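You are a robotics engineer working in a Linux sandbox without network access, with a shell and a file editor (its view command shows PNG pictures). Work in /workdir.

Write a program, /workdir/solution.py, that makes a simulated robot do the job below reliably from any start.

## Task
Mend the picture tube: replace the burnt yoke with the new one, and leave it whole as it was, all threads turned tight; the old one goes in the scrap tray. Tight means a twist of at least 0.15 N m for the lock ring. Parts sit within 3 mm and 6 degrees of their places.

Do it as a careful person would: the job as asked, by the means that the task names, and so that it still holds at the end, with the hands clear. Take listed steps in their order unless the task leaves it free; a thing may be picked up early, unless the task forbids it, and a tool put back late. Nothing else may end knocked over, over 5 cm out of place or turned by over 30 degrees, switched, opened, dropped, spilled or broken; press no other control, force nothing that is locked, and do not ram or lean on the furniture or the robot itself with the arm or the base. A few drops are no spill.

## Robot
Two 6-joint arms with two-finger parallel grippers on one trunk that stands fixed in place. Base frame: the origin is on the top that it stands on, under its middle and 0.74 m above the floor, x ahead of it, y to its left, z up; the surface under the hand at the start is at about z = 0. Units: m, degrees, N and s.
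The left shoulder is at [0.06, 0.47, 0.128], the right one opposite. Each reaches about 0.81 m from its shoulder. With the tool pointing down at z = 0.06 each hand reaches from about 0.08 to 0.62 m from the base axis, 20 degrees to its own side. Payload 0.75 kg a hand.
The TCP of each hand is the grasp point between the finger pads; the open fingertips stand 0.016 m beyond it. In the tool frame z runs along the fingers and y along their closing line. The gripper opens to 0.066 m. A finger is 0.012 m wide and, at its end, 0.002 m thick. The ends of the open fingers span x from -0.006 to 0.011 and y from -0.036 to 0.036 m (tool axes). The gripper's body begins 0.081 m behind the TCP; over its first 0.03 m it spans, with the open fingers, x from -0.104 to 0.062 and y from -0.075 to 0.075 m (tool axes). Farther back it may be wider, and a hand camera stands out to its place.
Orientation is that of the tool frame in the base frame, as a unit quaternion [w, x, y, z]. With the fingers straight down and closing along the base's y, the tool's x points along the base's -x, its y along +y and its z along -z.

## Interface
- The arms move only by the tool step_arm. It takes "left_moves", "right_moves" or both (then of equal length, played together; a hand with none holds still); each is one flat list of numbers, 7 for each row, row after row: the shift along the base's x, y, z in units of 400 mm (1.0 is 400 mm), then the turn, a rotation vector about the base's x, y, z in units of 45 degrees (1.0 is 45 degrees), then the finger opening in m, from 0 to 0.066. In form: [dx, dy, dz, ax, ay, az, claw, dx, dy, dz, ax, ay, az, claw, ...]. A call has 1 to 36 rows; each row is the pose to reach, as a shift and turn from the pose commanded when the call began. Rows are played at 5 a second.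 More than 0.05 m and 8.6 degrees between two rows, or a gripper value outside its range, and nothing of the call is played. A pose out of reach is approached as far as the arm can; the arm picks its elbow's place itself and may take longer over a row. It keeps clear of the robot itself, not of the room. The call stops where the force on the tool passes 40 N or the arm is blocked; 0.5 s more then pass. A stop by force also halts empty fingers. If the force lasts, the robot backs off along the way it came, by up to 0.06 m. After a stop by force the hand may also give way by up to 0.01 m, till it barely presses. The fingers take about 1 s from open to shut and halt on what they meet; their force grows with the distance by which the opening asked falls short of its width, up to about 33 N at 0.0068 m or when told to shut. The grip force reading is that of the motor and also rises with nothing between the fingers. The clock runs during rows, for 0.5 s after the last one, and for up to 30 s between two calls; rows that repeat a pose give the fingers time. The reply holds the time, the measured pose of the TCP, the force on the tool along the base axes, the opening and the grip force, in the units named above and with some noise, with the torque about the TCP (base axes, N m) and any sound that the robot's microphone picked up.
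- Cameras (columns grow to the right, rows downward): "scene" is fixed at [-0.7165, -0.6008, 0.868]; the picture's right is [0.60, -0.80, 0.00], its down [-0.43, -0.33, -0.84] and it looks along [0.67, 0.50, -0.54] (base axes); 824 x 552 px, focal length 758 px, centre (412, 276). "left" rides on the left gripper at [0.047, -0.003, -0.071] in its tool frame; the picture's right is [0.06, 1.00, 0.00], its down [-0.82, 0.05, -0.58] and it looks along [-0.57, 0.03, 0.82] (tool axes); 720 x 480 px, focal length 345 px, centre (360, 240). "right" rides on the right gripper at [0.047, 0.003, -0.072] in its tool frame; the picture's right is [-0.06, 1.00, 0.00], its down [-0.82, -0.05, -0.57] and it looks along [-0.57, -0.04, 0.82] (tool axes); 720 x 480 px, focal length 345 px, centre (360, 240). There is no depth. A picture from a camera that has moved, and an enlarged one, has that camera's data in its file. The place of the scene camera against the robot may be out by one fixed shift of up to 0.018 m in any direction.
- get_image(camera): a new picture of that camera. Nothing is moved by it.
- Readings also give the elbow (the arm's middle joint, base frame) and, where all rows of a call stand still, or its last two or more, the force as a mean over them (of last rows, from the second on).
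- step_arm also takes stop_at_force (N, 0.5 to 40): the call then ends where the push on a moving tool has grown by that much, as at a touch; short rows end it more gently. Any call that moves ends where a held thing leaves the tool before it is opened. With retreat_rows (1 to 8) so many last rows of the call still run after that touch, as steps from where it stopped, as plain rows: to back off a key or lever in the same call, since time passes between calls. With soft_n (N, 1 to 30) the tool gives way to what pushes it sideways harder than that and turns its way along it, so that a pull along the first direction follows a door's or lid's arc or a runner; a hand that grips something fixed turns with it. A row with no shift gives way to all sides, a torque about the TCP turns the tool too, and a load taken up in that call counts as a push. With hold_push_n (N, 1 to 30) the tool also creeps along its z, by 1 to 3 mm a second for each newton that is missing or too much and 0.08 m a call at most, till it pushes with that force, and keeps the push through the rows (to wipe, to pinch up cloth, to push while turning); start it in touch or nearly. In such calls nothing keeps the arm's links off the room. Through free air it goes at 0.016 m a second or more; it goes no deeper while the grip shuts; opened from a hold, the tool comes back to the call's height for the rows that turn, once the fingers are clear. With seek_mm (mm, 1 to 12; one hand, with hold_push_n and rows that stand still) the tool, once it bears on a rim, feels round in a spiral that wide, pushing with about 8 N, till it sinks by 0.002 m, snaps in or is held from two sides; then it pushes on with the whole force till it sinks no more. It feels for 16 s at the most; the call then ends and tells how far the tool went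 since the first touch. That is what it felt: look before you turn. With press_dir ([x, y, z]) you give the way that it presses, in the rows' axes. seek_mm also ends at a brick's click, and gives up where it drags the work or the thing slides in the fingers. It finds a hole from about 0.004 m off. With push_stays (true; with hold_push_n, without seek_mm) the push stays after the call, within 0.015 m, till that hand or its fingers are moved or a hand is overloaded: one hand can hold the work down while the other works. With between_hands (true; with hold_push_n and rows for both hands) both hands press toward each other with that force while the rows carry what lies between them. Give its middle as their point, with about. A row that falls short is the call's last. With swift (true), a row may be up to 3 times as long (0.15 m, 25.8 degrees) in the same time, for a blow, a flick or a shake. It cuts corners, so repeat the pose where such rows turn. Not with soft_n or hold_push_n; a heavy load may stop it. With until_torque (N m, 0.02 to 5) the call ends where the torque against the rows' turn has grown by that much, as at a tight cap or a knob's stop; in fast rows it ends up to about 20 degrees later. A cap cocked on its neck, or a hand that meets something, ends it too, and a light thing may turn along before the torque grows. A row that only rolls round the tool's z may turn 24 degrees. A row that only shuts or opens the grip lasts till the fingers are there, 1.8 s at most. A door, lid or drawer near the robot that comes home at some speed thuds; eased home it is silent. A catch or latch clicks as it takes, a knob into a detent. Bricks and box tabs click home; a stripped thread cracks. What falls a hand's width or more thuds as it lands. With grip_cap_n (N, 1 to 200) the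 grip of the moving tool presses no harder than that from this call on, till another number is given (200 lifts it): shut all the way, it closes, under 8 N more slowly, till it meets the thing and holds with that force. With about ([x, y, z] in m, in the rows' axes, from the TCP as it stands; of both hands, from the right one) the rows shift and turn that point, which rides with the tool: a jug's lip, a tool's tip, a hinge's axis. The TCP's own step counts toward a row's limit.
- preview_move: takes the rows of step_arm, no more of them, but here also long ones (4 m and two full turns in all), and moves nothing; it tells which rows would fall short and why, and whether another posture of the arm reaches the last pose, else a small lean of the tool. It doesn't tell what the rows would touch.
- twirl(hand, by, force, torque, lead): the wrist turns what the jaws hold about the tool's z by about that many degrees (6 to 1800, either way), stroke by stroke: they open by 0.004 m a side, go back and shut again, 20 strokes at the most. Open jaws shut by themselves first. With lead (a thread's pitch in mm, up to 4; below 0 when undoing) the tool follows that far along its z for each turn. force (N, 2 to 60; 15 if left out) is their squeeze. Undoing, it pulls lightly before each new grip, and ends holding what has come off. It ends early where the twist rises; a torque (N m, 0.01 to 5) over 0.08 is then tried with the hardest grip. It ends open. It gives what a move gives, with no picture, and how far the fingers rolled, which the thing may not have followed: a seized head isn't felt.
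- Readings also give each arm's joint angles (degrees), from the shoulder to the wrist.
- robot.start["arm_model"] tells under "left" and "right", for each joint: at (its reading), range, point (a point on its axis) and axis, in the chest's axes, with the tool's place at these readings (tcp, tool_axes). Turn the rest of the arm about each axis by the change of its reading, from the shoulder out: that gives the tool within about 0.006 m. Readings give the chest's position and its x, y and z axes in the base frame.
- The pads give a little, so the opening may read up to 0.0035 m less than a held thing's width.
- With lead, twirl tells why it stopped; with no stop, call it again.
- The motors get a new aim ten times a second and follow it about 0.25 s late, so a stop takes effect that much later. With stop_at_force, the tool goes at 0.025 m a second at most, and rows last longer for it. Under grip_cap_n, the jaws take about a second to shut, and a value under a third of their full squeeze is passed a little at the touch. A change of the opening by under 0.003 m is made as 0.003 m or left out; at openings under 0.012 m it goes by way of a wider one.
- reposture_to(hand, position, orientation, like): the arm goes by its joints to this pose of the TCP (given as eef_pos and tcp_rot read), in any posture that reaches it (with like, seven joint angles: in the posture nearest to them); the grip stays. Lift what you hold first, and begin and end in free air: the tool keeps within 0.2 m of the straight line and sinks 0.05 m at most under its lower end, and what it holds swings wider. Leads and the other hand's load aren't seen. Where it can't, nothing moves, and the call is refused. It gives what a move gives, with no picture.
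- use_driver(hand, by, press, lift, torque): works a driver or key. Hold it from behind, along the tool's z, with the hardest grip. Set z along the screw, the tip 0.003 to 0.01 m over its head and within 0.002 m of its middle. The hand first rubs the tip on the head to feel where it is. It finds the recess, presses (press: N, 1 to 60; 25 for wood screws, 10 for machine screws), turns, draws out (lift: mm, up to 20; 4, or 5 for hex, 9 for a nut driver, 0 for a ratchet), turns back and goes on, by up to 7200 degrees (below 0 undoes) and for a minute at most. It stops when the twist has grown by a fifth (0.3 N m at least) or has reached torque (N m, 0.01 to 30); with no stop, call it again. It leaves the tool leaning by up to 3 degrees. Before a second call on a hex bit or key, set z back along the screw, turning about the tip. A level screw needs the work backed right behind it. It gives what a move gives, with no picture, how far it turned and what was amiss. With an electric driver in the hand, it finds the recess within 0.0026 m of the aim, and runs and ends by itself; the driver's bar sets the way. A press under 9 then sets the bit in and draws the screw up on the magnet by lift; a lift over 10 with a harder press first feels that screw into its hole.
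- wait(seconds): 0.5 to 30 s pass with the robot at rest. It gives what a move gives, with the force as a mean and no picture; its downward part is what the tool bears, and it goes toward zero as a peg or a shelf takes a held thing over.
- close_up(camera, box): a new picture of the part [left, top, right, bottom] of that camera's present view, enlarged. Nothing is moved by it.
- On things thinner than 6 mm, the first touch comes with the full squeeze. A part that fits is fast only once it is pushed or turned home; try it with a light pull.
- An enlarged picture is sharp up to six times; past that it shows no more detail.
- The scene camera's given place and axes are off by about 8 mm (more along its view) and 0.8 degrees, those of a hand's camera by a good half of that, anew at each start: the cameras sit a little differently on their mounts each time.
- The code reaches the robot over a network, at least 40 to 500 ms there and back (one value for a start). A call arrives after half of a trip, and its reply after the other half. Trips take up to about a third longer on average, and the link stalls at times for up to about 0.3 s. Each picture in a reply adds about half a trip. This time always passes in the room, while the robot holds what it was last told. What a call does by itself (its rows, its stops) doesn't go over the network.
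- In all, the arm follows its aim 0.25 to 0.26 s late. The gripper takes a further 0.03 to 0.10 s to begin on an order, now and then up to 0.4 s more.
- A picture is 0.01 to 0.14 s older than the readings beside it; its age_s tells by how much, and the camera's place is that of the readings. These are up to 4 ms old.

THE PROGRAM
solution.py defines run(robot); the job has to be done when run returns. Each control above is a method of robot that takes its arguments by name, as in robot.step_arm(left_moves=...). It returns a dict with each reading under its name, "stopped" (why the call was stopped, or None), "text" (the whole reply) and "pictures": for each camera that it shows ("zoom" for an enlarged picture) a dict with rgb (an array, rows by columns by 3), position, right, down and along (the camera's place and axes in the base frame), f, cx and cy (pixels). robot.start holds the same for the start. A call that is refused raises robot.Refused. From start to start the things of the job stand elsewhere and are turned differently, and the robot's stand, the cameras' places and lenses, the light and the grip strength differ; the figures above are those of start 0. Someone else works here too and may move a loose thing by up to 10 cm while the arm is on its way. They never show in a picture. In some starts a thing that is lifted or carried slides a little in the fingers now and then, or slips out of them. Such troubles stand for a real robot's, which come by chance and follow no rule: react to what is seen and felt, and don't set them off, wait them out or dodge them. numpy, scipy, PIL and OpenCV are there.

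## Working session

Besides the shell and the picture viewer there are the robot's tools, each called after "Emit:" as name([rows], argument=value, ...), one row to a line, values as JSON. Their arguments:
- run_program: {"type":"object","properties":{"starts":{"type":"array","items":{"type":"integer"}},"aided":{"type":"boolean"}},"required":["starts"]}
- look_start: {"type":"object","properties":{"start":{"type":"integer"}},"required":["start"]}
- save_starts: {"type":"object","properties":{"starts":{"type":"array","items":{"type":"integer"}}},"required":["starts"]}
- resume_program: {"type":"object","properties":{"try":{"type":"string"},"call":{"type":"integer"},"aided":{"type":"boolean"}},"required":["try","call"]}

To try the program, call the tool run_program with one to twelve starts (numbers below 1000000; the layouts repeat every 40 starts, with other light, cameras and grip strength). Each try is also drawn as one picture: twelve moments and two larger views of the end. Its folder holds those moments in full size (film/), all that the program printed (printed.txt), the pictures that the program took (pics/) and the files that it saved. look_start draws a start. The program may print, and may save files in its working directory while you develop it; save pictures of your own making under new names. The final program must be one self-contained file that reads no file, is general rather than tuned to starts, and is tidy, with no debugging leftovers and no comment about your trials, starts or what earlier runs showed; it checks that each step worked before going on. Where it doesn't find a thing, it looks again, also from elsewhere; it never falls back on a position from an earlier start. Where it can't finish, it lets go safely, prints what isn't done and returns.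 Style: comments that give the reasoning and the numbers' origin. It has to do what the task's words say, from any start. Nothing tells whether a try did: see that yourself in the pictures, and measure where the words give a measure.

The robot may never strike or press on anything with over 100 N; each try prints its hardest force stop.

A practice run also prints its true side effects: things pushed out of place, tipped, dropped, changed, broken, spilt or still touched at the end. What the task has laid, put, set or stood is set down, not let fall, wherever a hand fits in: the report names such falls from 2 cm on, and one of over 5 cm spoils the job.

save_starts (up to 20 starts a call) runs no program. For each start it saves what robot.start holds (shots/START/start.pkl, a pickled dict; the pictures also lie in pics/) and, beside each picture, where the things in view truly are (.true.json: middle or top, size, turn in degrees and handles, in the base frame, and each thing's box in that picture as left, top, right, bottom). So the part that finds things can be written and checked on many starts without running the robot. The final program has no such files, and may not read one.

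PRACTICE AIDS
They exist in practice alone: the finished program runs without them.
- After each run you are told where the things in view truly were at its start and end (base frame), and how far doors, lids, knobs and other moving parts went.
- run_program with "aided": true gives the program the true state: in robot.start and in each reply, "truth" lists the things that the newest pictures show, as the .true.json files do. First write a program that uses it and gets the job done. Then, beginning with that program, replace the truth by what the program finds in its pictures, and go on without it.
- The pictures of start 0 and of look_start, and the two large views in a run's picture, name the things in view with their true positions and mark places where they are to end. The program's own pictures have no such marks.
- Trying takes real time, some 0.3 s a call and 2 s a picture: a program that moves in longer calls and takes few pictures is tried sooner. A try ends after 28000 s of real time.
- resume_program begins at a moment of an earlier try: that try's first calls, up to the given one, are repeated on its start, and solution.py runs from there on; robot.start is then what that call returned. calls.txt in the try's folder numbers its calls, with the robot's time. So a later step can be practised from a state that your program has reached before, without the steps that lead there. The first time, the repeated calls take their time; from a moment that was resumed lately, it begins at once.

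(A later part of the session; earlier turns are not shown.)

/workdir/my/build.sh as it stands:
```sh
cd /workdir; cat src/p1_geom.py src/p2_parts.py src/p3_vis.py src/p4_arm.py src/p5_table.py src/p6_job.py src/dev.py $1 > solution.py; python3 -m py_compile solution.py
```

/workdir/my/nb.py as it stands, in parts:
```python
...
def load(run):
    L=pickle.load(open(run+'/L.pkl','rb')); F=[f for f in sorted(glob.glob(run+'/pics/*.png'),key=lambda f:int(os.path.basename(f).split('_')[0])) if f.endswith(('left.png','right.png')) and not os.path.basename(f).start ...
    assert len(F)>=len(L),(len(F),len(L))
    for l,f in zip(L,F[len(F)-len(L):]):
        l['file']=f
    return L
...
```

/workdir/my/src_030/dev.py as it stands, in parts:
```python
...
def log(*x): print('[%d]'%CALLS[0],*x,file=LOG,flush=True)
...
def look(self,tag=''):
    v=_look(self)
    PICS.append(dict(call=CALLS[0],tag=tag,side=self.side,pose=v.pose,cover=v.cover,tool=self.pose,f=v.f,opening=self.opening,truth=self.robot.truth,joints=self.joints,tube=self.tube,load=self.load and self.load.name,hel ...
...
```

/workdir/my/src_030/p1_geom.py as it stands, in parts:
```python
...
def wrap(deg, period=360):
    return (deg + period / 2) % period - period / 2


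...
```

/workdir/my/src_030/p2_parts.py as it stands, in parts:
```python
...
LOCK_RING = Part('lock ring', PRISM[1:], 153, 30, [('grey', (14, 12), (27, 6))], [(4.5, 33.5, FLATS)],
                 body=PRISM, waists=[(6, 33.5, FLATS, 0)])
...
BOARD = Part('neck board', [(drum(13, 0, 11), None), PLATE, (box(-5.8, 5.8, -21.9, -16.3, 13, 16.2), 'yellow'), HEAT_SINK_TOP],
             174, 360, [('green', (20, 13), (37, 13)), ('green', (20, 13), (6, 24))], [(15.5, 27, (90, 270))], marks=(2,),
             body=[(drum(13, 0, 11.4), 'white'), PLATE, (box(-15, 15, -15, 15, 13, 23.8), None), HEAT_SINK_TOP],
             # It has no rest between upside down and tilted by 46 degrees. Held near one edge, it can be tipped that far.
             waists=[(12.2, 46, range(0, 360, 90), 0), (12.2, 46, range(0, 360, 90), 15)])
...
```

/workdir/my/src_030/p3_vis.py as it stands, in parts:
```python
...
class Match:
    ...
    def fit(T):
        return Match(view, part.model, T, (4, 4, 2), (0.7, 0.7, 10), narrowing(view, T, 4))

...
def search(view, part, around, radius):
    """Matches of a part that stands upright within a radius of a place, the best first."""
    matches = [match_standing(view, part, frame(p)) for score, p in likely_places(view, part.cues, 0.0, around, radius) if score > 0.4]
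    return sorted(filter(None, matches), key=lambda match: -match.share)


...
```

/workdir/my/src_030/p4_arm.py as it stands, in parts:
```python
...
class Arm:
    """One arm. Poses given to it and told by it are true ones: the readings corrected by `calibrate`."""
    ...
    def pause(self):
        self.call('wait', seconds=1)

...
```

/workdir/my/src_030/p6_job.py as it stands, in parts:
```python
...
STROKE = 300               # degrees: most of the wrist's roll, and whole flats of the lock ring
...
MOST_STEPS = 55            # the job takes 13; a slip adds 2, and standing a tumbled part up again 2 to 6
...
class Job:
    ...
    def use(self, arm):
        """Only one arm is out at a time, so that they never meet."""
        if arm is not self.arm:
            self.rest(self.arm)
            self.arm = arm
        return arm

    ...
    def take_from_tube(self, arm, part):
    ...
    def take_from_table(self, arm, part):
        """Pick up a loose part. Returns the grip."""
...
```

```bash
cd /workdir; for s in 59 60 61 63 65 68 70 73 74 76 77 79; do echo "== $s"; grep -E 'stroke|twists|tight|lock ring felt|over neck lock|fitted lock|!!!' runs/030_start$s/log.txt | tr -s ' ' | awk '/over neck lock/{f=1} f||/!!!/' | cut -c1-170; done
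```

```text
== 59
[432] * over neck lock ring [177.8 -96. 188.6] -89.7 w 33.7 | last truth
[443] * fitted lock ring [177.6 -95.6 152.2] -89.7 w 65.8 | last truth
[446] lock ring felt 158.3 seen 156.1
[454] stroke [ 0.6 -0.4 153.8 -0.1 -0. 59. ] F [-0.2 0. 11.8] M [-0.27 0.03 0.02]
[464] stroke [ 0.3 -0.2 153.8 0. -0.5 119.7] F [1.6 6.6 0.1] M [-0.08 -0.21 0.06]
[472] stroke [ 0.5 -0.5 153.8 -0.5 -0.2 -179.5] F [ 0.8 -0.3 6.9] M [-0.12 0.16 0.04]
[481] stroke [ 0.5 -0.2 154.3 0.1 -0.1 -12.8] F [ 0. -2.7 0.1] M [ 0.1 -0.09 -0.14]
[493] twists [0. 0.21 0.25 0.26 0.22 0.23 0.29 0.37]
[493] * tight lock ring [177.7 -96.1 155.4] -115.0 T0 w 32.9 | last truth
== 60
[500] * over neck lock ring [ 179.6 -102.9 188.3] -90.8 w 33.8 | last truth
[511] * fitted lock ring [ 180. -103.6 152.4] -91.0 w 65.8 | last truth
[514] lock ring felt 158.0 seen 157.5
[522] stroke [ 0.4 -0.5 153.8 0.4 0.2 60.7] F [-0.3 0.1 10.6] M [-0.24 -0.07 0.03]
[531] stroke [ 0.2 -0.3 153.9 0.2 -0.3 121.6] F [1. 1.7 9.9] M [-0.2 -0.2 0.02]
[540] stroke [ 0.4 -0.5 153.7 -0. 0.7 -177.9] F [ 0.2 3.4 10.4] M [-0.15 -0.3 0.09]
[549] stroke [ -0.1 -0.9 153.7 -0.3 -0.5 0.7] F [-0.1 -2.1 -0.2] M [ 0.2 0.03 -0.15]
[560] twists [0. 0.18 0.25 0.24 0.27 0.34]
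[560] * tight lock ring [ 180.6 -103.9 153.9] -98.5 T0 w 33.0 | last truth
== 61
[473] * over neck lock ring [171.3 -99.7 187.4] -90.5 T0 w 33.6 | last truth
[484] * fitted lock ring [ 171.4 -100.1 152.3] -90.2 w 65.6 | last truth
[487] lock ring felt 157.9 seen 157.3
[494] stroke [ 0. 0.2 153.6 0.1 -0.7 61.2] F [-0.7 2.9 14. ] M [-0.3 0. 0.08]
[504] stroke [ -0.1 -0. 153.6 0. -0.3 121.8] F [ 0.3 0.6 14.4] M [-0.37 0.11 0.01]
[518] stroke [ 0. -0.2 153.5 -0.6 0.3 -177.6] F [-1.3 0.6 11.1] M [ 0. -0.11 0.03]
[527] stroke [ 0.3 -0.4 153.9 0.1 -0.1 3.6] F [ 0.4 0.5 -0.4] M [ 0.16 0.03 -0.17]
[536] twists [0. 0.24 0.29 0.31]
[536] * tight lock ring [ 171.6 -100.7 154.1] -91.3 T0 w 33.2 | last truth
== 63
[308] !!! the new yoke slipped out of the fingers
[550] * over neck lock ring [163.8 -95. 186.7] -89.6 T0 w 33.8 | last truth
[560] * fitted lock ring [164.1 -94.9 151.8] -89.5 w 66.0 | last truth
[563] lock ring felt 158.1 seen 156.0
[573] stroke [ 0.8 -0.5 153.7 0.2 0.3 58.8] F [ 0.4 -0.1 3.4] M [ 0.02 -0.15 0.03]
[582] stroke [ 1. -0.5 154.2 -0.3 -0.6 119.4] F [1.5 5.5 1.5] M [-0.11 -0.27 0.02]
[592] stroke [ 0.9 -0.8 153.9 -0.3 0.2 180. ] F [ 1.3 -1.1 7. ] M [-0.22 0.1 0.05]
[605] stroke [ 0.5 -0.3 154.6 0.7 0.2 -1.4] F [-0.2 -3.3 4.6] M [ 0.18 0.16 -0.1 ]
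[615] twists [0. 0.16 0.18 0.23 0.29 0.37]
[615] * tight lock ring [164.7 -95.1 155.3] -99.0 T0 w 32.9 | last truth
== 65
[443] * over neck lock ring [ 171.5 -100.5 187.3] -90.5 T0 w 33.8 | last truth
[456] * fitted lock ring [ 171.6 -100.5 152.4] -90.2 w 65.8 | last truth
[459] lock ring felt 158.1 seen 157.8
[466] stroke [ 0.1 -0.3 153.7 0.2 0.2 61.2] F [-0.5 -1.7 8.9] M [-0.06 0. 0.02]
[475] stroke [ -0.1 -0.1 153.5 -0.3 -0.3 121.7] F [ 0.4 1.5 12.2] M [-0.26 0.07 0.06]
[484] stroke [ -0. -0.3 153.6 -0.4 -0.2 -177.6] F [-0.3 -1.9 3.7] M [-0.2 0.16 0.09]
[493] stroke [ -0.3 -0.5 153.9 -0.4 0.4 -13.7] F [-1.8 -0.3 -0.7] M [-0.03 -0.1 -0.11]
[504] twists [0. 0.16 0.16 0.2 0.24 0.31 0.31]
[504] * tight lock ring [ 171.7 -100.9 154.4] -113.9 w 32.8 | last truth
== 68
[297] !!! the right arm did not get through
[498] * over neck lock ring [ 176.5 -103. 189.2] -90.6 w 33.8 | last truth
[510] * fitted lock ring [ 176.2 -102.5 152.9] -90.6 w 65.8 | last truth
[513] lock ring felt 157.8 seen 156.9
[521] stroke [ -0.1 0. 153.5 0.2 -0. 60.1] F [-0.5 -3.6 5.2] M [ 0.06 -0.23 0. ]
[530] stroke [ -0. -0.1 153.5 -0.2 0. 120.3] F [-0.2 -1.4 8.8] M [-0.37 0.28 0.07]
[540] stroke [ -0.3 0. 153.2 -0.6 0.7 -179.3] F [-2.2 -4.1 4.6] M [0.05 0.06 0. ]
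[548] stroke [ -0.3 -0.5 153.6 -0.1 -0.4 1.1] F [-0.9 -0.2 -0.1] M [-0.03 -0.2 -0.18]
[558] twists [0. 0.19 0.27 0.32 0.39]
[558] * tight lock ring [ 176. -102.6 154.7] -95.5 w 33.1 | last truth
== 70
[464] * over neck lock ring [156.5 -94.1 187.8] -89.4 T0 w 33.8 | last truth
[474] * fitted lock ring [156.1 -95.6 152.2] -89.4 w 65.8 | last truth
[477] lock ring felt 158.5 seen 157.0
[486] stroke [ 0.1 0.2 153.5 -0.1 -0.2 59.7] F [1.3 1.3 6.6] M [-0.24 0.29 0.02]
[495] stroke [ 0.4 -0.4 153.4 -0.4 -0.3 120. ] F [ 0. -2. 6.1] M [-0.11 -0.11 0.02]
[504] stroke [ 0.2 -0.1 153.4 0.2 0.3 -179.4] F [ 1. 0.9 15.1] M [-0.24 -0.02 0.02]
[514] stroke [ -0.3 -0.6 153.8 0.6 -0.2 -17.6] F [-1.2 -4. -0.4] M [ 0.26 -0.08 -0.05]
[525] twists [0. 0.16 0.22 0.26 0.33 0.39]
[525] * tight lock ring [156.5 -96. 154.9] -115.1 T0 w 32.8 | last truth
== 73
[473] * over neck lock ring [173.2 -96.2 188.2] -89.2 T0 w 33.9 | last truth
[483] * fitted lock ring [172.9 -95.8 152.2] -89.3 w 65.9 | last truth
[486] lock ring felt 158.5 seen 158.7
[494] stroke [ 0.4 -0.6 153.5 0.1 -0.5 61.1] F [0.7 0.8 6.3] M [-0.14 -0.28 0.05]
[505] stroke [ 0.5 -0.2 153.4 -0.1 -0.3 121.6] F [1.4 0.5 7.3] M [-0.05 -0.15 0.04]
[514] stroke [ 0.4 0. 153.5 0.7 0.9 -177.6] F [-2.7 -1.4 4.4] M [ 0.19 -0.24 0.01]
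[525] stroke [ 1.4 0. 153.7 -0. -0.4 -19.6] F [ 0.1 -0.3 0.5] M [ 0.14 -0.06 -0.13]
[533] twists [0. 0.23 0.29 0.38]
[533] * tight lock ring [173.4 -95.8 153.7] -113.7 T0 w 32.9 | last truth
== 74
[486] * over neck lock ring [166.2 -99.9 190.1] -90.2 T0 w 33.9 | last truth
[498] * fitted lock ring [ 166.1 -100.3 152.5] -90.2 w 65.8 | last truth
[501] lock ring felt 158.0 seen 157.4
[512] stroke [ 0.5 -0.6 153.5 -0.1 -0.2 59.7] F [-1.9 -3.7 3.5] M [ 0.06 -0.21 0.01]
[522] stroke [ 0.5 -0.3 153.6 -0. -0.1 120.2] F [1.1 0.2 4.5] M [-0.1 -0.07 0.07]
[531] stroke [ 0.2 -0.2 153.8 0.4 0.8 -179.1] F [ 3.3 5.7 -2.4] M [-0.03 -0.08 0.04]
[540] stroke [ 0.6 -0.2 153.3 0.4 -0.1 -13.6] F [-1. -1.1 0. ] M [ 0.08 -0.17 -0.05]
[553] twists [0. 0.15 0.13 0.17 0.22 0.25 0.28 0.35]
[553] * tight lock ring [ 167. -100.2 153.7] -116.7 T0 w 32.8 | last truth
== 76
[456] * over neck lock ring [135.4 -3.5 187.3] 89.0 T0 w 33.8 | last truth
[467] * fitted lock ring [135.7 -3.8 151.6] 88.9 w 65.8 | last truth
[470] lock ring felt 158.8 seen 157.0
[477] stroke [ -0.3 0. 153.5 -0.1 -0.1 59.4] F [-0.7 -8.4 0.4] M [ 0.39 -0.06 0.02]
[487] stroke [ -0.6 0.5 154.4 -0.1 0.2 120.4] F [ 0.6 -5.3 -0.2] M [0. 0.3 0.02]
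[497] stroke [ -0.6 0.5 153.4 0.1 0.5 -179.2] F [-2.2 1.2 2.2] M [ 0.4 -0.28 0.02]
[509] stroke [ -0.3 1.6 154.1 0.9 0.6 -14.6] F [0.7 0.4 4.1] M [ 0. 0.2 -0.12]
[520] twists [0. 0.17 0.2 0.28 0.36]
[520] * tight lock ring [135.6 -3.9 154.5] 68.2 w 33.0 | last truth
== 77
[456] * over neck lock ring [162.6 -95.6 189.4] -88.8 T0 w 33.8 | last truth
[467] * fitted lock ring [162.1 -95.8 153.2] -88.7 w 65.8 | last truth
[470] lock ring felt 157.8 seen 157.0
[477] stroke [ -0.3 0.5 153.8 0.3 -0.2 59.9] F [-0.4 0.7 12.5] M [-0.31 0.32 0. ]
[486] stroke [ -0.3 0. 153.7 0.5 0. 120.5] F [-0.4 1.9 9.3] M [-0.29 0.38 0.05]
[495] stroke [ -0.3 -0. 153.6 -0.4 0.4 -178.8] F [ 0.8 1.3 10.7] M [-0.19 0.25 0. ]
[504] stroke [ 0.1 0. 154. 0.2 -0.1 -13.5] F [-0.1 1.5 3.5] M [ 0.09 -0.12 -0.11]
[515] twists [0. 0.18 0.23 0.23 0.2 0.32 0.36]
[515] * tight lock ring [162.4 -95.8 155.1] -112.3 T0 w 33.0 | last truth
== 79
[293] !!! the new yoke slipped out of the fingers
[494] * over neck lock ring [168.1 -99.9 188.2] -89.8 T0 w 33.8 | last truth
[505] * fitted lock ring [168.8 -98.8 152.9] -89.7 w 65.9 | last truth
[508] lock ring felt 157.9 seen 156.7
[515] stroke [ 0.2 0. 153.7 0.2 -0.1 59.3] F [-1.8 -2.8 4.3] M [-0.1 0.02 0.01]
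[523] stroke [ -0. -0.1 153.5 0. 0.1 119.8] F [-0.2 0.3 10.4] M [-0.31 0.33 0. ]
[531] stroke [ 0.1 -0.5 153.7 -0.1 0.4 -179.8] F [-2.7 -1.2 6.3] M [ 0.08 -0.21 0.02]
[539] stroke [ 0.7 0. 153.9 0.4 -0.4 -13.1] F [ 1.1 -0.3 0.2] M [ 0.25 0.14 -0.14]
[553] twists [0. 0.22 0.25 0.23 0.29 0.3 0.36]
[553] * tight lock ring [169. -99.4 154.6] -113.5 T0 w 32.9 | last truth
```

```bash
cd /workdir; cat > my/m1.py <<'E'
import pickle,sys,glob,re
for d in sorted(glob.glob('runs/02[124]_*')):
    try: L=pickle.load(open(d+'/L.pkl','rb'))
    except Exception as e: continue
    seq=[]
    for p in L:
        t=[t for t in p['truth'] or [] if t['name']=='lock ring' and 'centre' in t]
        if t:
            t=t[0]; k=(round(t['foot_top_z'][0]*1000),round(t['yaw']))
            if not seq or seq[-1][1:]!=k: seq.append((p['call'],)+k)
    st=[l for l in open(d+'/log.txt') if ' stroke' in l]
    ang=[re.search(r'\[([^\]]*)\] F',l).group(1).split()[-1] for l in st]
    if seq and len(seq)>3: print(d[5:],[s[1:] for s in seq[-3:]],' '.join(ang))
E
python3 my/m1.py; python3 - <<'E'
import pickle
L=pickle.load(open('/workdir/runs/024_start2/L.pkl','rb'))
print([t for t in L[30]['truth'] if 'lock' in t['name']])
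E
cat start0/pics/000_scene.json | head -c 1500
```

```text
021_start1 [(192, -90), (157, -91), (153, -85)] -60.7 -121.3 178.1 118.3 59.4 120.4 -178.7 -0.
021_start10 [(192, -90), (157, -92), (153, -104)] -61.1 -121.7 178.5 117.9 58.9 119.3 180. -15.2
021_start13 [(190, -90), (157, -92), (153, -87)] -60.5 -121.5 177.8 118.4 58.1 58.5 119. 179.8 -0.9
021_start16 [(191, -90), (157, -89), (153, -85)] -61.3 -121.4 178.3 118.2 61.7 122.1 -176.8 1.3
021_start24 [(189, -107), (157, -113), (153, -124)] -60.9 -121.4 178.2 117.8 69.3 130.1 -169.2 -2.9
022_start15 [(157, -144), (157, 156), (0, -58)] -60.6 -60.2 -120.4 179. -55.3 -55.5 -115.1
022_start6 [(157, 38), (157, -45), (0, -118)] -60.5 -120.5 178.9 118.7 -54.7 -44.7
024_start13 [(197, -90), (157, -90), (153, -99)] -60.7 -121. 178.3 118.9 60.1 120.4 -178.9 -11.9
024_start14 [(196, -120), (157, -118), (153, -128)] -60.6 -120.7 179.4 119.3 62. 122.7 -176.2 -10.4
024_start17 [(198, -90), (157, -91), (153, -102)] -60.4 -120.7 178.7 118.5 60. 120.6 -178.5 -15.1
024_start2 [(195, -90), (157, -90), (153, -101)] -60.2 -121.1 178.6 118.7 60.6 121.4 -178.2 -17.8
024_start22 [(198, 90), (157, 89), (153, 57)] -60.4 -120.9 178.7 118.1 59.6 120.5 -179. -36.9
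024_start3 [(45, 175), (43, 175), (44, 176)] -60.6 -120.9 178.7 118.6
024_start36 [(198, 120), (157, 120), (153, 66)] -60.3 -120.9 178.7 118.7 58.8 119.4 -179.5 -58.5 -59.5 -119.7 179.4 119.1 58.7 -1.9 -62.1 -122.2 -45. -105.3 -165.9 133.5 73.3 13.1 -47.4 -107.1 -63.8 -60.6 -121. 178.9 60.5 121.4 -177.9 -54.4
024_start9 [(200, -90), (157, -89), (153, -85)] -60.8 -121.3 178.3 117.9 61.1 121.7 -177.7 3.4
[{'name': 'lock ring', 'centre': [0.221, -0.334, 0.063], 'size': [0.034, 0.034, 0.012], 'yaw': -93.0, 'tilt': 1, 'foot_top_z': [0.056, 0.069]}]
{"position": [-0.7165, -0.6008, 0.868], "right": [0.6006, -0.7996, 0.0], "down": [-0.4334, -0.3255, -0.8403], "along": [0.6719, 0.5047, -0.5421], "f": 758.3, "cx": 412.0, "cy": 276.0, "age_s": 0.048}
```

View /workdir/runs/030_start59/film.png

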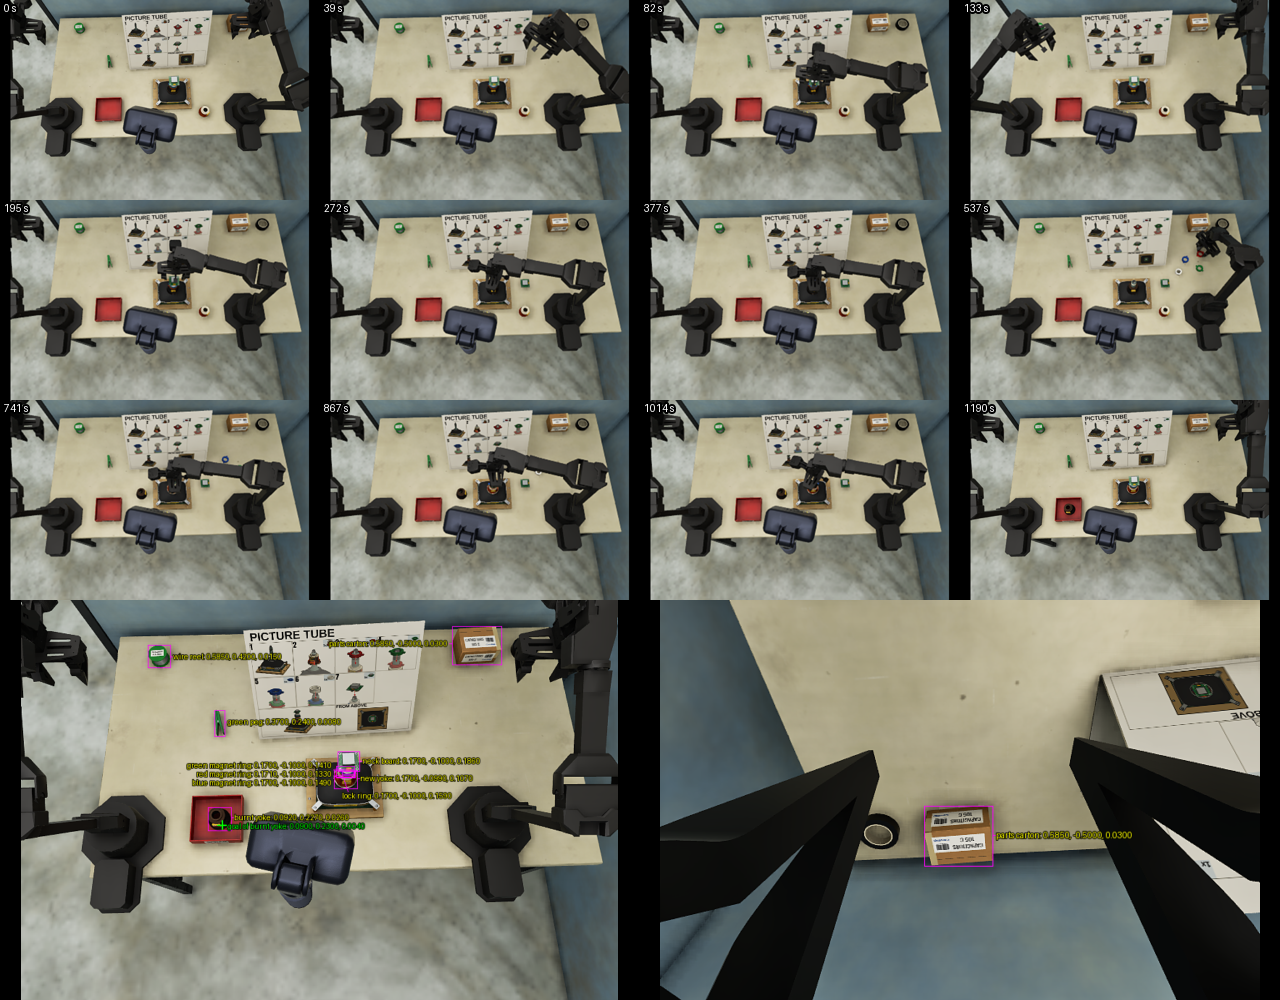

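```bash
cd /workdir; for s in 60 61 63 68 59 65 70 73 74 77 79; do echo "== $s"; awk '/over neck lock/{f=1} f{print} f&&/stroke/{exit}' runs/030_start$s/log.txt | tr -s ' ' | grep -E 'feel ends|gripped|stroke|>>|follow' | tail -5 | sed 's/miss.*F/F/' | cut -c1-150; done
```

```text
== 60
[513] follow 3 [ 0 -1 -1 1 1 1] F [ 0.1 -0.9 -5.1]
[518] follow 5 [-1 1 1 1 -1 -1] F [0.3 0.9 2.7]
[519] * gripped lock ring [ 180. -103.5 153.9] -90.7 w 33.8 | last truth
[520] follow 2 [ 0 1 1 0 -1 0] F [ 2.1 2. 17.2]
[522] stroke [ 0.4 -0.5 153.8 0.4 0.2 60.7] F [-0.3 0.1 10.6] M [-0.24 -0.07 0.03]
== 61
[486] follow 3 [-1 1 -1 1 1 -1] F [-1.8 -5.7 -2.8]
[490] follow 5 [ 0 1 1 0 -1 -1] F [0.3 1. 2.9]
[491] * gripped lock ring [ 171.3 -100.9 154.2] -89.6 w 33.6 | last truth
[492] follow 2 [ 0 1 1 0 -1 0] F [-0.7 1.5 14.8]
[494] stroke [ 0. 0.2 153.6 0.1 -0.7 61.2] F [-0.7 2.9 14. ] M [-0.3 0. 0.08]
== 63
[568] follow 2 [-1 1 -1 -1 -1 0] F [-1.4 -4.2 0.1]
[569] follow 2 [-1 0 -1 0 1 1] F [-1.6 -5.8 -2.9]
[570] * gripped lock ring [164.2 -95. 155.2] -91.0 w 33.8 | last truth
[571] follow 2 [ 0 0 1 0 -1 0] F [1. 1.1 8.9]
[573] stroke [ 0.8 -0.5 153.7 0.2 0.3 58.8] F [ 0.4 -0.1 3.4] M [ 0.02 -0.15 0.03]
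== 68
[516] follow 5 [ 0 1 1 1 -1 -1] F [0.7 0.2 2.4]
[517] follow 2 [ 0 1 -1 1 0 -1] F [-1.6 -4.1 -1.1]
[518] * gripped lock ring [ 176. -102.5 154.7] -91.2 w 33.8 | last truth
[519] follow 2 [ 0 1 1 0 -1 0] F [ 1.6 -1.5 14.7]
[521] stroke [ -0.1 0. 153.5 0.2 -0. 60.1] F [-0.5 -3.6 5.2] M [ 0.06 -0.23 0. ]
== 59
[445] follow 3 [ 0 -1 -1 1 1 -1] F [-0.3 -0.2 -4.1]
[450] follow 5 [ 0 1 1 0 -1 -1] F [0.4 1.7 3. ]
[451] * gripped lock ring [177.3 -95.9 155.4] -91.7 w 33.7 | last truth
[452] follow 2 [ 0 0 1 0 -1 0] F [ 1.8 1. 16.9]
[454] stroke [ 0.6 -0.4 153.8 -0.1 -0. 59. ] F [-0.2 0. 11.8] M [-0.27 0.03 0.02]
== 65
[458] follow 3 [-1 -1 -1 1 1 -1] F [ 1.4 1.6 -2.6]
[462] follow 5 [ 0 1 1 -1 -1 -1] F [-0.5 0.5 2.8]
[463] * gripped lock ring [ 171.6 -100.7 154.3] -89.6 w 33.8 | last truth
[464] follow 2 [ 0 1 1 0 -1 0] F [-0.3 -0.6 11.7]
[466] stroke [ 0.1 -0.3 153.7 0.2 0.2 61.2] F [-0.5 -1.7 8.9] M [-0.06 0. 0.02]
== 70
[481] follow 5 [ 1 1 1 -1 -1 -1] F [0.5 0.6 2.8]
[482] follow 2 [-1 -1 0 1 0 -1] F [1.2 4. 0. ]
[483] * gripped lock ring [156.1 -96. 154.9] -90.3 w 33.8 | last truth
[484] follow 2 [ 0 1 1 0 -1 0] F [ 0.8 2.1 15.7]
[486] stroke [ 0.1 0.2 153.5 -0.1 -0.2 59.7] F [1.3 1.3 6.6] M [-0.24 0.29 0.02]
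== 73
[489] follow 5 [ 0 1 1 -1 -1 -1] F [0. 1.9 3. ]
[490] follow 2 [ 1 1 -1 1 1 1] F [-2.7 -6.8 -3.2]
[491] * gripped lock ring [172.9 -95.8 153.8] -89.5 w 33.7 | last truth
[492] follow 2 [ 0 1 1 0 -1 0] F [ 2.2 1.3 14.7]
[494] stroke [ 0.4 -0.6 153.5 0.1 -0.5 61.1] F [0.7 0.8 6.3] M [-0.14 -0.28 0.05]
== 74
[507] follow 2 [-1 0 -1 1 1 -1] F [-0.6 -2.1 -4.6]
[508] follow 2 [-1 0 1 -1 -1 -1] F [ 1.6 4.3 -0.4]
[509] * gripped lock ring [ 166. -100.3 154.1] -91.8 w 33.9 | last truth
[510] follow 2 [ 0 1 1 0 -1 0] F [ 0.1 -0.5 9.9]
[512] stroke [ 0.5 -0.6 153.5 -0.1 -0.2 59.7] F [-1.9 -3.7 3.5] M [ 0.06 -0.21 0.01]
== 77
[469] follow 4 [-1 -1 -1 1 1 -1] F [-0.1 -0.6 -4. ]
[473] follow 5 [ 1 1 1 -1 -1 -1] F [0.8 1.4 4.2]
[474] * gripped lock ring [162.1 -95.9 155.2] -89.8 w 33.8 | last truth
[475] follow 2 [ 0 1 1 0 -1 0] F [ 1.3 2.6 15.3]
[477] stroke [ -0.3 0.5 153.8 0.3 -0.2 59.9] F [-0.4 0.7 12.5] M [-0.31 0.32 0. ]
== 79
[507] follow 3 [-1 -1 -1 1 1 -1] F [-0.6 1.5 -3.4]
[511] follow 5 [ 0 1 1 0 -1 0] F [0.1 0.9 3.5]
[512] * gripped lock ring [168.8 -99. 154.9] -91.0 w 33.8 | last truth
[513] follow 2 [ 0 1 1 0 -1 0] F [ 0.1 -3.2 10.2]
[515] stroke [ 0.2 0. 153.7 0.2 -0.1 59.3] F [-1.8 -2.8 4.3] M [-0.1 0.02 0.01]
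```

```bash
cd /workdir; sed -n '446,495p' runs/030_start59/calls.txt | cut -c1-200 | head -30; for s in 60 61 63 68 59 65 70 73 74 77 79; do echo "== $s"; grep -E 'stroke|pull' runs/030_start$s/log.txt | tr -s ' ' | awk '/stroke/{n++} n==4' | cut -c1-130; done
```

```text
446 927.6 s get_image
447 929.6 s step_arm
448 932.1 s step_arm
449 934.6 s step_arm
450 936.7 s step_arm
451 938.6 s step_arm
452 940.1 s step_arm
453 944.2 s step_arm
454 947.7 s step_arm
455 949.4 s step_arm
456 951.9 s step_arm
457 954.4 s step_arm
458 955.5 s step_arm
459 957.0 s step_arm
460 958.5 s step_arm
461 960.4 s step_arm
462 961.9 s step_arm
463 965.5 s step_arm
464 969.0 s step_arm
465 971.2 s step_arm
466 973.7 s step_arm
467 976.1 s step_arm
468 977.6 s step_arm
469 979.6 s step_arm
470 981.1 s step_arm
471 984.6 s step_arm
472 988.1 s step_arm
473 989.8 s step_arm
474 992.3 s step_arm
475 994.8 s step_arm
== 60
[148] stroke [ 0.1 -0.3 155.8 -0.4 0.7 117.9] F [-0.7 -0.2 -0.5] M [-0.17 0.04 -0.01]
[149] pull 3 [-0.4 -0.1 4.6 0.1 0. 0.7] F [-0.5 -0.5 -4. ] w 33.8
== 61
[150] stroke [ 0.4 0. 156.3 -0.4 0.5 118.5] F [-0.4 -4.3 0.3] M [ 0.01 -0.02 -0.01]
[151] pull 3 [-0.1 0.5 5.7 -0. 0.1 0.5] F [ 2.2 -3.4 -4.9] w 33.6
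== 63
[149] stroke [ 0.1 0.3 156.2 -0.6 0.1 118.2] F [-0.7 -1.9 -0.3] M [-0.23 -0.01 0. ]
[150] pull 3 [-0.4 0.2 3. 0.1 0.1 0.5] F [-0.5 0.1 -4.2] w 33.8
== 68
[140] stroke [ 0.2 0.2 155.7 -0.3 -0.1 117.5] F [-1.6 -1.8 0.3] M [-0.16 0.01 0. ]
[141] pull 3 [-0.4 0.2 2. 0.1 0.1 0.7] F [ 0.3 0.5 -4.5] w 33.8
[142] pull 6 [-0.4 0.6 5.6 0. 0.2 0.2] F [ 0.9 0.5 -4.3] w 33.8
== 59
[139] stroke [ 0.5 0.1 155.8 -0.1 0.4 118.5] F [-0.4 -4.7 -1.3] M [-0.02 0.07 0. ]
[140] pull 3 [-0.2 0.2 4.1 -0. 0.1 0.5] F [-0.5 -0.1 -4.5] w 33.7
== 65
[143] stroke [ -0.5 0.3 159.4 -0.1 0. 118.2] F [ 1.5 2.2 -1.2] M [-0.15 0.06 -0.02]
[144] pull 3 [ 0.1 -0.1 4.2 0.3 -0. 0.4] F [ 0.3 0.6 -3.7] w 33.8
== 70
[145] stroke [ 0.9 -0.3 156. -0.5 0.2 117.9] F [-1.3 -4.9 -1.9] M [ 0.16 -0.03 -0.01]
[146] pull 3 [-0.7 -0.5 4.3 -0. 0.1 0.6] F [-0.8 0.6 -3.3] w 33.8
== 73
[140] stroke [ 1. 0.3 156. -0.2 0.1 117.9] F [ 0.1 -3.9 -1. ] M [0.01 0.01 0.01]
[141] pull 3 [-0. 0.3 2.5 -0.1 -0. 0.6] F [-0.5 -2.4 -3.8] w 33.7
[142] pull 6 [0.1 0.7 5.4 0. 0. 0.1] F [-1.6 -0.1 -2.9] w 33.7
== 74
[147] stroke [ 0.4 0.4 155.7 0.1 0.4 118.8] F [-3.4 -5.1 0.6] M [-0.11 -0.01 0.01]
[148] pull 3 [-0.1 -0.3 1.9 -0.1 -0. 0.4] F [-0.7 -1.4 -4.9] w 33.9
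[149] pull 6 [ 0.4 -0.8 4.5 -0.1 0.1 0.1] F [ 0. -0.2 -5. ] w 33.9
== 77
[149] stroke [ -0.1 0.5 156.6 -0.3 0.2 118.4] F [-0.9 -2.4 0.5] M [-0.09 0. -0.02]
[150] pull 3 [-0.2 0. 2.3 0.1 0.1 0.6] F [-0.3 -0.3 -4. ] w 33.8
[151] pull 6 [ 0.7 -0.1 5.5 0. -0.1 -0.2] F [ 0.1 -0.5 -3.9] w 33.8
== 79
[143] stroke [ 0.8 0.5 157.8 -0.3 -0.2 118.7] F [ 0.7 0.6 -1.9] M [0.12 0. 0. ]
[144] pull 3 [-0.6 0.5 2.4 0.1 0.1 0.5] F [ 1.3 -1.1 -4.3] w 33.8
[145] pull 6 [-0.6 0.6 4.6 0.1 0.1 0.3] F [ 0.4 -0.2 -4.4] w 33.8
```

```bash
cd /workdir; cat > src/x8.py <<'E'

# ---- how the thread takes
import os
MAX_CALLS=640; MOST_STEPS=100; V=[os.urandom(1)[0]%4]; FIRST=[False]
def true_yaw(arm):
    arm.look(); return next((t['yaw'] for t in SPY[0].truth or [] if t['name']=='lock ring' and 'centre' in t),None)
_spin=Arm.spin
def spin(self,deg,row_deg=20,**o):
    if deg==-STROKE and FIRST[0]:
        FIRST[0]=False; v=V[0]%4
        if v==1: _spin(self,-30,2); deg+=30
        if v==2: self.pause(); self.pause()
        if v==3: _spin(self,-16,1); deg+=16
        if v==0: _spin(self,-36,4); deg+=36
    return _spin(self,deg,row_deg,**o)
Arm.spin=spin
_tighten=Job.tighten
def tighten(self,arm,pose):
    V[0]+=1; FIRST[0]=True; a=true_yaw(arm); _tighten(self,arm,pose); b=true_yaw(arm)
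    log('RESULT',V[0]%4,a,b,None if a is None or b is None else wrap(b-a)); print('RESULT',V[0]%4,a,b)
Job.tighten=tighten
_step=Job.step
def step(self):
    if self.lost is not None or self.arm.load or self.stack[-1] is BOARD: return _step(self)
    self.part=LOCK_RING; arm=self.use(self.worker)
    if self.stack[-1] is LOCK_RING: self.take_from_tube(arm,LOCK_RING)
    else: self.take_from_table(arm,LOCK_RING)
    self.fit(arm)
Job.step=step
Job.undone=lambda self:['x']
E
bash my/build.sh src/x8.py
```

```text
(no output)
```

Emit:
run_program(starts=[0,1,8,22,36], aided=true)

```text
start 0: the program ran to its end; ended at 1136 s after 640 calls; force stops 0; side effects: pt lock is still touched; picture: runs/031_start0/film.png
truly, at the start (base frame, m): new yoke middle [0.143, -0.3, 0.022], turned 108.0 degrees; red magnet ring middle [0.17, -0.1, 0.133], turned -90.0 degrees; green magnet ring middle [0.17, -0.1, 0.141], turned -90.0 degrees; blue magnet ring middle [0.17, -0.1, 0.149], turned -90.0 degrees; lock ring middle [0.17, -0.1, 0.159], turned -90.0 degrees; neck board middle [0.17, -0.1, 0.186], turned -90.0 degrees; burnt yoke middle [0.17, -0.1, 0.107], turned -90.0 degrees; scrap top [0.09, 0.23, 0.004], turned -90.0 degrees; leaflet middle [0.423, -0.032, 0.133], turned -105.0 degrees; green peg middle [0.37, 0.24, 0.008], turned -169.0 degrees; wire reel middle [0.585, 0.42, 0.015], turned -86.0 degrees
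truly, at the end (base frame, m): new yoke middle [0.143, -0.3, 0.022], turned 108.0 degrees; red magnet ring middle [0.17, -0.1, 0.133], turned -91.0 degrees; green magnet ring middle [0.17, -0.1, 0.141], turned -91.0 degrees; blue magnet ring middle [0.17, -0.1, 0.149], turned -99.0 degrees; lock ring middle [0.169, -0.099, 0.205], turned -151.0 degrees; neck board middle [0.241, -0.279, 0.012], turned 45.0 degrees; burnt yoke middle [0.17, -0.1, 0.107], turned -90.0 degrees; scrap top [0.09, 0.23, 0.004], turned -90.0 degrees; leaflet middle [0.423, -0.032, 0.133], turned -105.0 degrees; scrap tray middle [0.09, 0.23, 0.015], turned -90.0 degrees; green peg middle [0.37, 0.24, 0.008], turned -169.0 degrees; wire reel middle [0.585, 0.42, 0.015], turned -86.0 degrees
RESULT 0 -121.0 -143.0
RESULT 1 -150.0 -157.0
RESULT 2 -154.0 -161.0
RESULT 3 -151.0 -158.0
HALT

start 1: the program ran to its end; ended at 1061 s after 640 calls; force stops 0; side effects: none; picture: runs/031_start1/film.png
truly, at the start (base frame, m): new yoke middle [0.046, -0.125, 0.022], turned 114.0 degrees; red magnet ring middle [0.17, -0.1, 0.133], turned -90.0 degrees; green magnet ring middle [0.17, -0.1, 0.141], turned -90.0 degrees; blue magnet ring middle [0.17, -0.1, 0.149], turned -90.0 degrees; lock ring middle [0.17, -0.1, 0.159], turned -90.0 degrees; neck board middle [0.17, -0.1, 0.186], turned -90.0 degrees; burnt yoke middle [0.17, -0.1, 0.107], turned -90.0 degrees; scrap top [0.09, 0.23, 0.004], turned -90.0 degrees; leaflet middle [0.468, -0.013, 0.133], turned -97.0 degrees; green peg middle [0.37, 0.24, 0.008], turned -169.0 degrees; wire reel middle [0.585, 0.42, 0.015], turned -86.0 degrees
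truly, at the end (base frame, m): new yoke middle [0.046, -0.125, 0.022], turned 114.0 degrees; red magnet ring middle [0.17, -0.1, 0.133], turned -88.0 degrees; green magnet ring middle [0.17, -0.1, 0.141], turned -88.0 degrees; blue magnet ring middle [0.17, -0.1, 0.149], turned -88.0 degrees; lock ring middle [0.17, -0.1, 0.162], turned -91.0 degrees; neck board middle [0.24, -0.279, 0.012], turned 0.0 degrees; burnt yoke middle [0.17, -0.1, 0.107], turned -88.0 degrees; scrap top [0.09, 0.23, 0.004], turned -90.0 degrees; leaflet middle [0.468, -0.013, 0.133], turned -97.0 degrees; scrap tray middle [0.09, 0.23, 0.015], turned -90.0 degrees; green peg middle [0.37, 0.24, 0.008], turned -169.0 degrees; wire reel middle [0.585, 0.42, 0.015], turned -86.0 degrees
RESULT 1 -91.0 -116.0
RESULT 2 -120.0 -129.0
RESULT 3 -125.0 -147.0
RESULT 0 -150.0 -157.0
HALT

start 8: the program ran to its end; ended at 1208 s after 640 calls; force stops 0; side effects: pt lock is still touched; picture: runs/031_start8/film.png
truly, at the start (base frame, m): new yoke middle [0.175, -0.284, 0.022], turned -18.0 degrees; red magnet ring middle [0.17, -0.1, 0.133], turned -90.0 degrees; green magnet ring middle [0.17, -0.1, 0.141], turned -90.0 degrees; blue magnet ring middle [0.17, -0.1, 0.149], turned -90.0 degrees; lock ring middle [0.17, -0.1, 0.159], turned -90.0 degrees; neck board middle [0.17, -0.1, 0.186], turned -90.0 degrees; burnt yoke middle [0.17, -0.1, 0.107], turned -90.0 degrees; scrap top [0.09, 0.23, 0.004], turned -90.0 degrees; leaflet middle [0.415, -0.037, 0.133], turned -86.0 degrees; green peg middle [0.37, 0.24, 0.008], turned -169.0 degrees; wire reel middle [0.585, 0.42, 0.015], turned -86.0 degrees
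truly, at the end (base frame, m): new yoke middle [0.175, -0.284, 0.022], turned -18.0 degrees; red magnet ring middle [0.17, -0.1, 0.133], turned -92.0 degrees; green magnet ring middle [0.17, -0.1, 0.141], turned -92.0 degrees; blue magnet ring middle [0.17, -0.1, 0.149], turned -92.0 degrees; lock ring middle [0.17, -0.1, 0.163], turned -32.0 degrees; neck board middle [0.271, -0.283, 0.012], turned 17.0 degrees; burnt yoke middle [0.17, -0.1, 0.107], turned -90.0 degrees; scrap top [0.09, 0.23, 0.004], turned -90.0 degrees; leaflet middle [0.415, -0.037, 0.133], turned -86.0 degrees; scrap tray middle [0.09, 0.23, 0.015], turned -90.0 degrees; green peg middle [0.37, 0.24, 0.008], turned -169.0 degrees; wire reel middle [0.585, 0.42, 0.015], turned -86.0 degrees
RESULT 3 -93.0 -117.0
RESULT 0 -123.0 -146.0
RESULT 1 -156.0 -178.0
RESULT 2 179.0 154.0
HALT

start 22: the program ran to its end; ended at 1160 s after 640 calls; force stops 0; side effects: pt lock is still touched; picture: runs/031_start22/film.png
truly, at the start (base frame, m): new yoke middle [0.273, 0.251, 0.022], turned -129.0 degrees; red magnet ring middle [0.13, 0.0, 0.133], turned 90.0 degrees; green magnet ring middle [0.13, 0.0, 0.141], turned 90.0 degrees; blue magnet ring middle [0.13, 0.0, 0.149], turned 90.0 degrees; lock ring middle [0.13, 0.0, 0.159], turned 90.0 degrees; neck board middle [0.13, 0.0, 0.186], turned 90.0 degrees; burnt yoke middle [0.13, 0.0, 0.107], turned 90.0 degrees; scrap top [0.21, -0.33, 0.004], turned 90.0 degrees; scrap tray middle [0.21, -0.33, 0.015], turned 90.0 degrees
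truly, at the end (base frame, m): new yoke middle [0.273, 0.251, 0.022], turned -129.0 degrees; red magnet ring middle [0.13, 0.0, 0.133], turned 86.0 degrees; green magnet ring middle [0.13, 0.0, 0.141], turned 86.0 degrees; blue magnet ring middle [0.13, 0.0, 0.149], turned 86.0 degrees; lock ring middle [0.131, -0.001, 0.183], turned -31.0 degrees; neck board middle [0.128, 0.183, 0.012], turned 60.0 degrees; burnt yoke middle [0.13, 0.0, 0.107], turned 90.0 degrees; scrap top [0.21, -0.33, 0.004], turned 90.0 degrees; leaflet middle [-0.174, 0.076, 0.133], turned 94.0 degrees; scrap tray middle [0.21, -0.33, 0.015], turned 90.0 degrees; green peg middle [-0.07, -0.34, 0.008], turned 11.0 degrees
RESULT 3 88.0 64.0
RESULT 0 58.0 34.0
RESULT 1 30.0 7.0
RESULT 2 -1.0 -26.0
HALT

start 36: the program ran to its end; ended at 1097 s after 640 calls; force stops 0; side effects: none; picture: runs/031_start36/film.png
truly, at the start (base frame, m): new yoke middle [0.257, 0.324, 0.022], turned 144.0 degrees; red magnet ring middle [0.13, 0.0, 0.133], turned 90.0 degrees; green magnet ring middle [0.13, 0.0, 0.141], turned 90.0 degrees; blue magnet ring middle [0.13, 0.0, 0.149], turned 90.0 degrees; lock ring middle [0.13, 0.0, 0.159], turned 90.0 degrees; neck board middle [0.13, 0.0, 0.186], turned 90.0 degrees; burnt yoke middle [0.13, 0.0, 0.107], turned 90.0 degrees; scrap top [0.21, -0.33, 0.004], turned 90.0 degrees; scrap tray middle [0.21, -0.33, 0.015], turned 90.0 degrees
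truly, at the end (base frame, m): new yoke middle [0.257, 0.324, 0.022], turned 144.0 degrees; red magnet ring middle [0.13, 0.0, 0.133], turned 90.0 degrees; green magnet ring middle [0.13, 0.0, 0.141], turned 90.0 degrees; blue magnet ring middle [0.13, 0.0, 0.149], turned 90.0 degrees; lock ring middle [0.13, 0.0, 0.163], turned 113.0 degrees; neck board middle [0.128, 0.179, 0.012], turned 61.0 degrees; burnt yoke middle [0.13, 0.0, 0.107], turned 90.0 degrees; scrap top [0.21, -0.33, 0.004], turned 90.0 degrees; leaflet middle [-0.175, -0.018, 0.133], turned 95.0 degrees; scrap tray middle [0.21, -0.33, 0.015], turned 90.0 degrees; green peg middle [-0.07, -0.34, 0.008], turned 11.0 degrees
RESULT 0 86.0 40.0
RESULT 1 30.0 69.0
RESULT 2 44.0 18.0
RESULT 3 0.0 -64.0
HALT
```

```bash
cd /workdir; grep -E 'stroke|twists|RESULT|lock ring felt|!!!|under|>>|top lock' runs/031_start36/log.txt | tr -s ' ' | cut -c1-190 | grep -v reposture
```

```text
[81] >> step_arm heard: pop | None
[102] top lock ring ('1.00', array([58, 1]), array([-0.2, 0.4, 1. , -0. , -0. , -0.1]))
[109] stroke [ -0.3 0.2 156.8 -0.1 0.3 -61.2] F [ -0.5 -1.2 -13.5] M [ 0. 0.11 -0.03]
[118] stroke [ -0.7 -0.3 155.9 -0.1 0. -121.6] F [ -0.2 0. -11.4] M [-0.12 -0.16 -0.04]
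[131] stroke [ -0.5 -0. 155.9 0.5 -0.5 178.2] F [0.8 2.7 2.5] M [ 0.03 0.2 -0.04]
[141] stroke [ -0.7 -0.6 158.1 -0.2 0.4 117.2] F [ 1. -5.9 0.4] M [0.13 0.06 0. ]
[167] top lock ring ('0.93', array([56, 0]), array([-0.1, -0.1, 4.2, 0. , 0. , 3.7]))
[167] lock ring felt 157.4 seen 157.2
[176] stroke [ 0.4 -0.5 154.6 -0.7 0.7 64.6] F [ 1.3 -5.5 -0.1] M [-0.28 0.12 0.01]
[185] stroke [ -0.4 0.1 153.5 0.2 0.1 125.2] F [-0.4 0.6 5.7] M [0.17 0.21 0.02]
[195] stroke [ -0.2 -0.2 153.8 -0. -0.5 -174.1] F [ 0.9 -7.1 -3.3] M [0.07 0.13 0.06]
[204] >> step_arm stopped in row 7 (left hand): the torque grew by the amount asked; the commanded pose is now the measured one | 
[204] stroke [ -0.2 -0.5 154. -0.2 -0.2 -23.1] F [ 0.1 -6.1 8.3] M [ 0.18 0.03 -0.11]
[217] twists [0. 0.13 0.14 0.16 0.19 0.22 0.23 0.36 0.4 ]
[220] RESULT 0 86.0 40.0 -46.0
[223] top lock ring ('1.00', array([57, 1]), array([-0.1, -0. , 0. , -0. , -0. , 8.6]))
[224] under ('0.81', array([15, 14, 22]), array([-0.1, 0. , -0.2, -0. , 0. , -0.5]))
[227] top lock ring ('1.00', array([59, 1]), array([-0.2, 0.3, 1. , -0. , -0. , 9.3]))
[235] stroke [ 0.2 -0. 156.3 -0.1 -0.2 -51.5] F [ 0.4 1.6 -8.3] M [-0.29 -0.14 -0.01]
[245] stroke [ 0.1 0. 156.2 0.1 0.1 -112.1] F [-0.5 3.1 5.9] M [ 0.02 -0.11 -0.04]
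[255] stroke [ -0.1 -0.2 156.3 0.3 -0.2 -172.9] F [ 0.4 -5.7 -5.3] M [ 0.18 0.02 -0.02]
[264] stroke [ -0. -0.1 155.7 0.2 -0.2 126.8] F [-0.8 5.9 2.6] M [-0.02 0.08 0. ]
[295] top lock ring ('1.00', array([60, 0]), array([-0.1, -0. , 4.2, -0. , -0. , 0.2]))
[295] lock ring felt 157.4 seen 157.2
[304] stroke [ -0.4 0.4 157. -0.4 0.1 60.4] F [ 0.1 -1.9 -1.2] M [-0.16 0. 0.06]
[313] stroke [ 0.1 -0. 153.4 0. 0.2 120.5] F [-0.8 -2.1 10.5] M [0.28 0.06 0.02]
[322] stroke [ -0.1 -0.2 154.1 -0.1 -0.9 -178.8] F [ 0.6 -5.2 -1.1] M [-0.02 0.08 0.03]
[331] stroke [ -0. 0.1 153.7 0.1 0.2 -118.3] F [-0.4 -0.1 5.6] M [ 0.27 -0.06 0.03]
[340] >> step_arm stopped in row 6 (left hand): the torque grew by the amount asked; the commanded pose is now the measured one | 
[340] stroke [ 0.1 0.4 154.3 -0.2 -0.3 53. ] F [ 1.7 -5.4 7.7] M [ 0.18 -0.03 -0.37]
[348] twists [0. 0.44 0.52]
[351] RESULT 1 30.0 69.0 39.0
[354] top lock ring ('1.00', array([57, 1]), array([-0.4, 0. , 1.2, -0. , -0. , 7.7]))
[355] under ('0.80', array([15, 14, 22]), array([-0.1, 0.1, -0.5, 0. , 0. , -0.2]))
[358] top lock ring ('1.00', array([58, 0]), array([-0.1, 0.3, 1. , -0. , -0. , 8.6]))
[366] stroke [ 0.2 0.2 156.6 0.1 -0.4 -52.2] F [ 1.5 -1.1 -5.1] M [ 0.21 0. -0.04]
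[375] stroke [ -0.1 -0. 155.9 0.2 0.3 -113.2] F [-1.1 9.1 -1. ] M [-0.12 0.16 -0.03]
[384] stroke [ 0. -0. 156.2 0.6 0.1 -173.5] F [ 1. -5.3 -3.9] M [ 0.13 0.01 -0.01]
[394] stroke [ 0.2 -0.3 155.7 0.4 -0.3 126.3] F [-2. -0.5 8.8] M [0.16 0.04 0. ]
[424] top lock ring ('0.92', array([55, 0]), array([ 0.1, -0.1, 3.9, -0. , -0. , 4.9]))
[424] lock ring felt 157.7 seen 156.9
[434] stroke [ -0.2 -0.1 154.3 -0.3 0.2 65.7] F [ 0.6 -0.7 -5.8] M [-0.21 0.02 0.05]
[443] stroke [ -0. 0.1 153.8 -0.2 -0.1 126.6] F [ 1.3 -3.9 11.9] M [0.28 0.15 0.05]
[454] stroke [ -0.1 0. 153.8 0.2 0.2 -173.1] F [-0.1 -1.6 10.9] M [0.27 0.07 0.02]
[462] >> step_arm stopped in row 8 (left hand): the torque grew by the amount asked; the commanded pose is now the measured one | 
[462] stroke [ -0.6 -0.7 154. -0.9 0.3 -24.9] F [ 0.1 -6.9 7.6] M [ 0.25 0.05 -0.29]
[469] twists [0. 0.34 0.4 ]
[472] RESULT 2 44.0 18.0 -26.0
[475] top lock ring ('1.00', array([56, 2]), array([-0.5, 0. , 1.4, 0. , -0. , -9.2]))
[476] under ('0.78', array([14, 18, 18]), array([-0.1, 0. , -0.4, -0. , 0. , -0.1]))
[479] top lock ring ('0.98', array([58, 1]), array([-0.2, 0.4, 1.1, -0. , 0. , 17. ]))
[487] stroke [ -0.1 -0.2 156. 0.5 0.5 -43.7] F [-0.6 1.2 9.6] M [ 0.14 0.12 -0.04]
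[496] stroke [ -0.6 -0.5 156.2 -0. -0.1 -104.2] F [ 0.8 -4.9 -2.1] M [ 0.24 -0.03 -0.05]
[506] stroke [ -0.2 -0.1 156.2 -0. 0.4 -164.6] F [-2. 6. 6.3] M [-0.17 -0.1 0.01]
[515] stroke [ -0.1 -0.6 158.1 -0.2 0.2 135.1] F [-0.3 0.4 -2.6] M [-0.16 -0.03 -0.03]
[541] top lock ring ('0.98', array([59, 0]), array([-0. , 0.1, 3.3, 0. , -0. , -0.7]))
[541] lock ring felt 157.7 seen 156.3
[550] stroke [ -0.6 -0.3 154.5 -0.2 0.4 59.8] F [-0.5 -3. -0.2] M [-0.24 0.12 0.01]
[561] stroke [ -0. -0.2 154.2 -0.3 0.3 120.2] F [ 0.9 -4.2 -3.8] M [-0.02 0.04 0.02]
[570] stroke [ -0.5 -0. 153.5 0.6 0.2 -179.1] F [-0.1 -3.4 12.4] M [ 0.06 -0.02 0.06]
[581] >> step_arm stopped in row 11 (left hand): the torque grew by the amount asked; the commanded pose is now the measured one | 
[581] stroke [ 0.3 -0. 153.7 -0.1 -0.1 -67.2] F [ 0.9 -2.3 4.3] M [-0.02 0.02 -0.15]
[593] twists [0. 0.16 0.2 0.23 0.26 0.27 0.33]
[596] RESULT 3 0.0 -64.0 -64.0
[599] top lock ring ('1.00', array([56, 0]), array([-0.1, 0. , 0.1, 0. , 0. , -3.5]))
[600] under ('0.89', array([16, 18, 24]), array([ 0. , 0.1, -0.4, -0. , 0. , -0.3]))
[603] top lock ring ('1.00', array([59, 1]), array([-0.2, 0.3, 1. , -0. , -0. , -3.4]))
[612] stroke [ 0.3 0.2 156.3 0.2 -0.1 -64.3] F [ 0.4 0.7 -11.1] M [-0.15 0.07 -0.05]
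[622] stroke [ 0.1 0.4 156.2 -0.3 0.6 -124.6] F [-0.4 5.5 3.3] M [-0.02 0.26 -0.05]
[634] stroke [ 0.2 -0.1 156.6 -1.1 0.3 174.6] F [ 1.1 -2.1 -9.2] M [-0.07 -0.05 -0.04]
```

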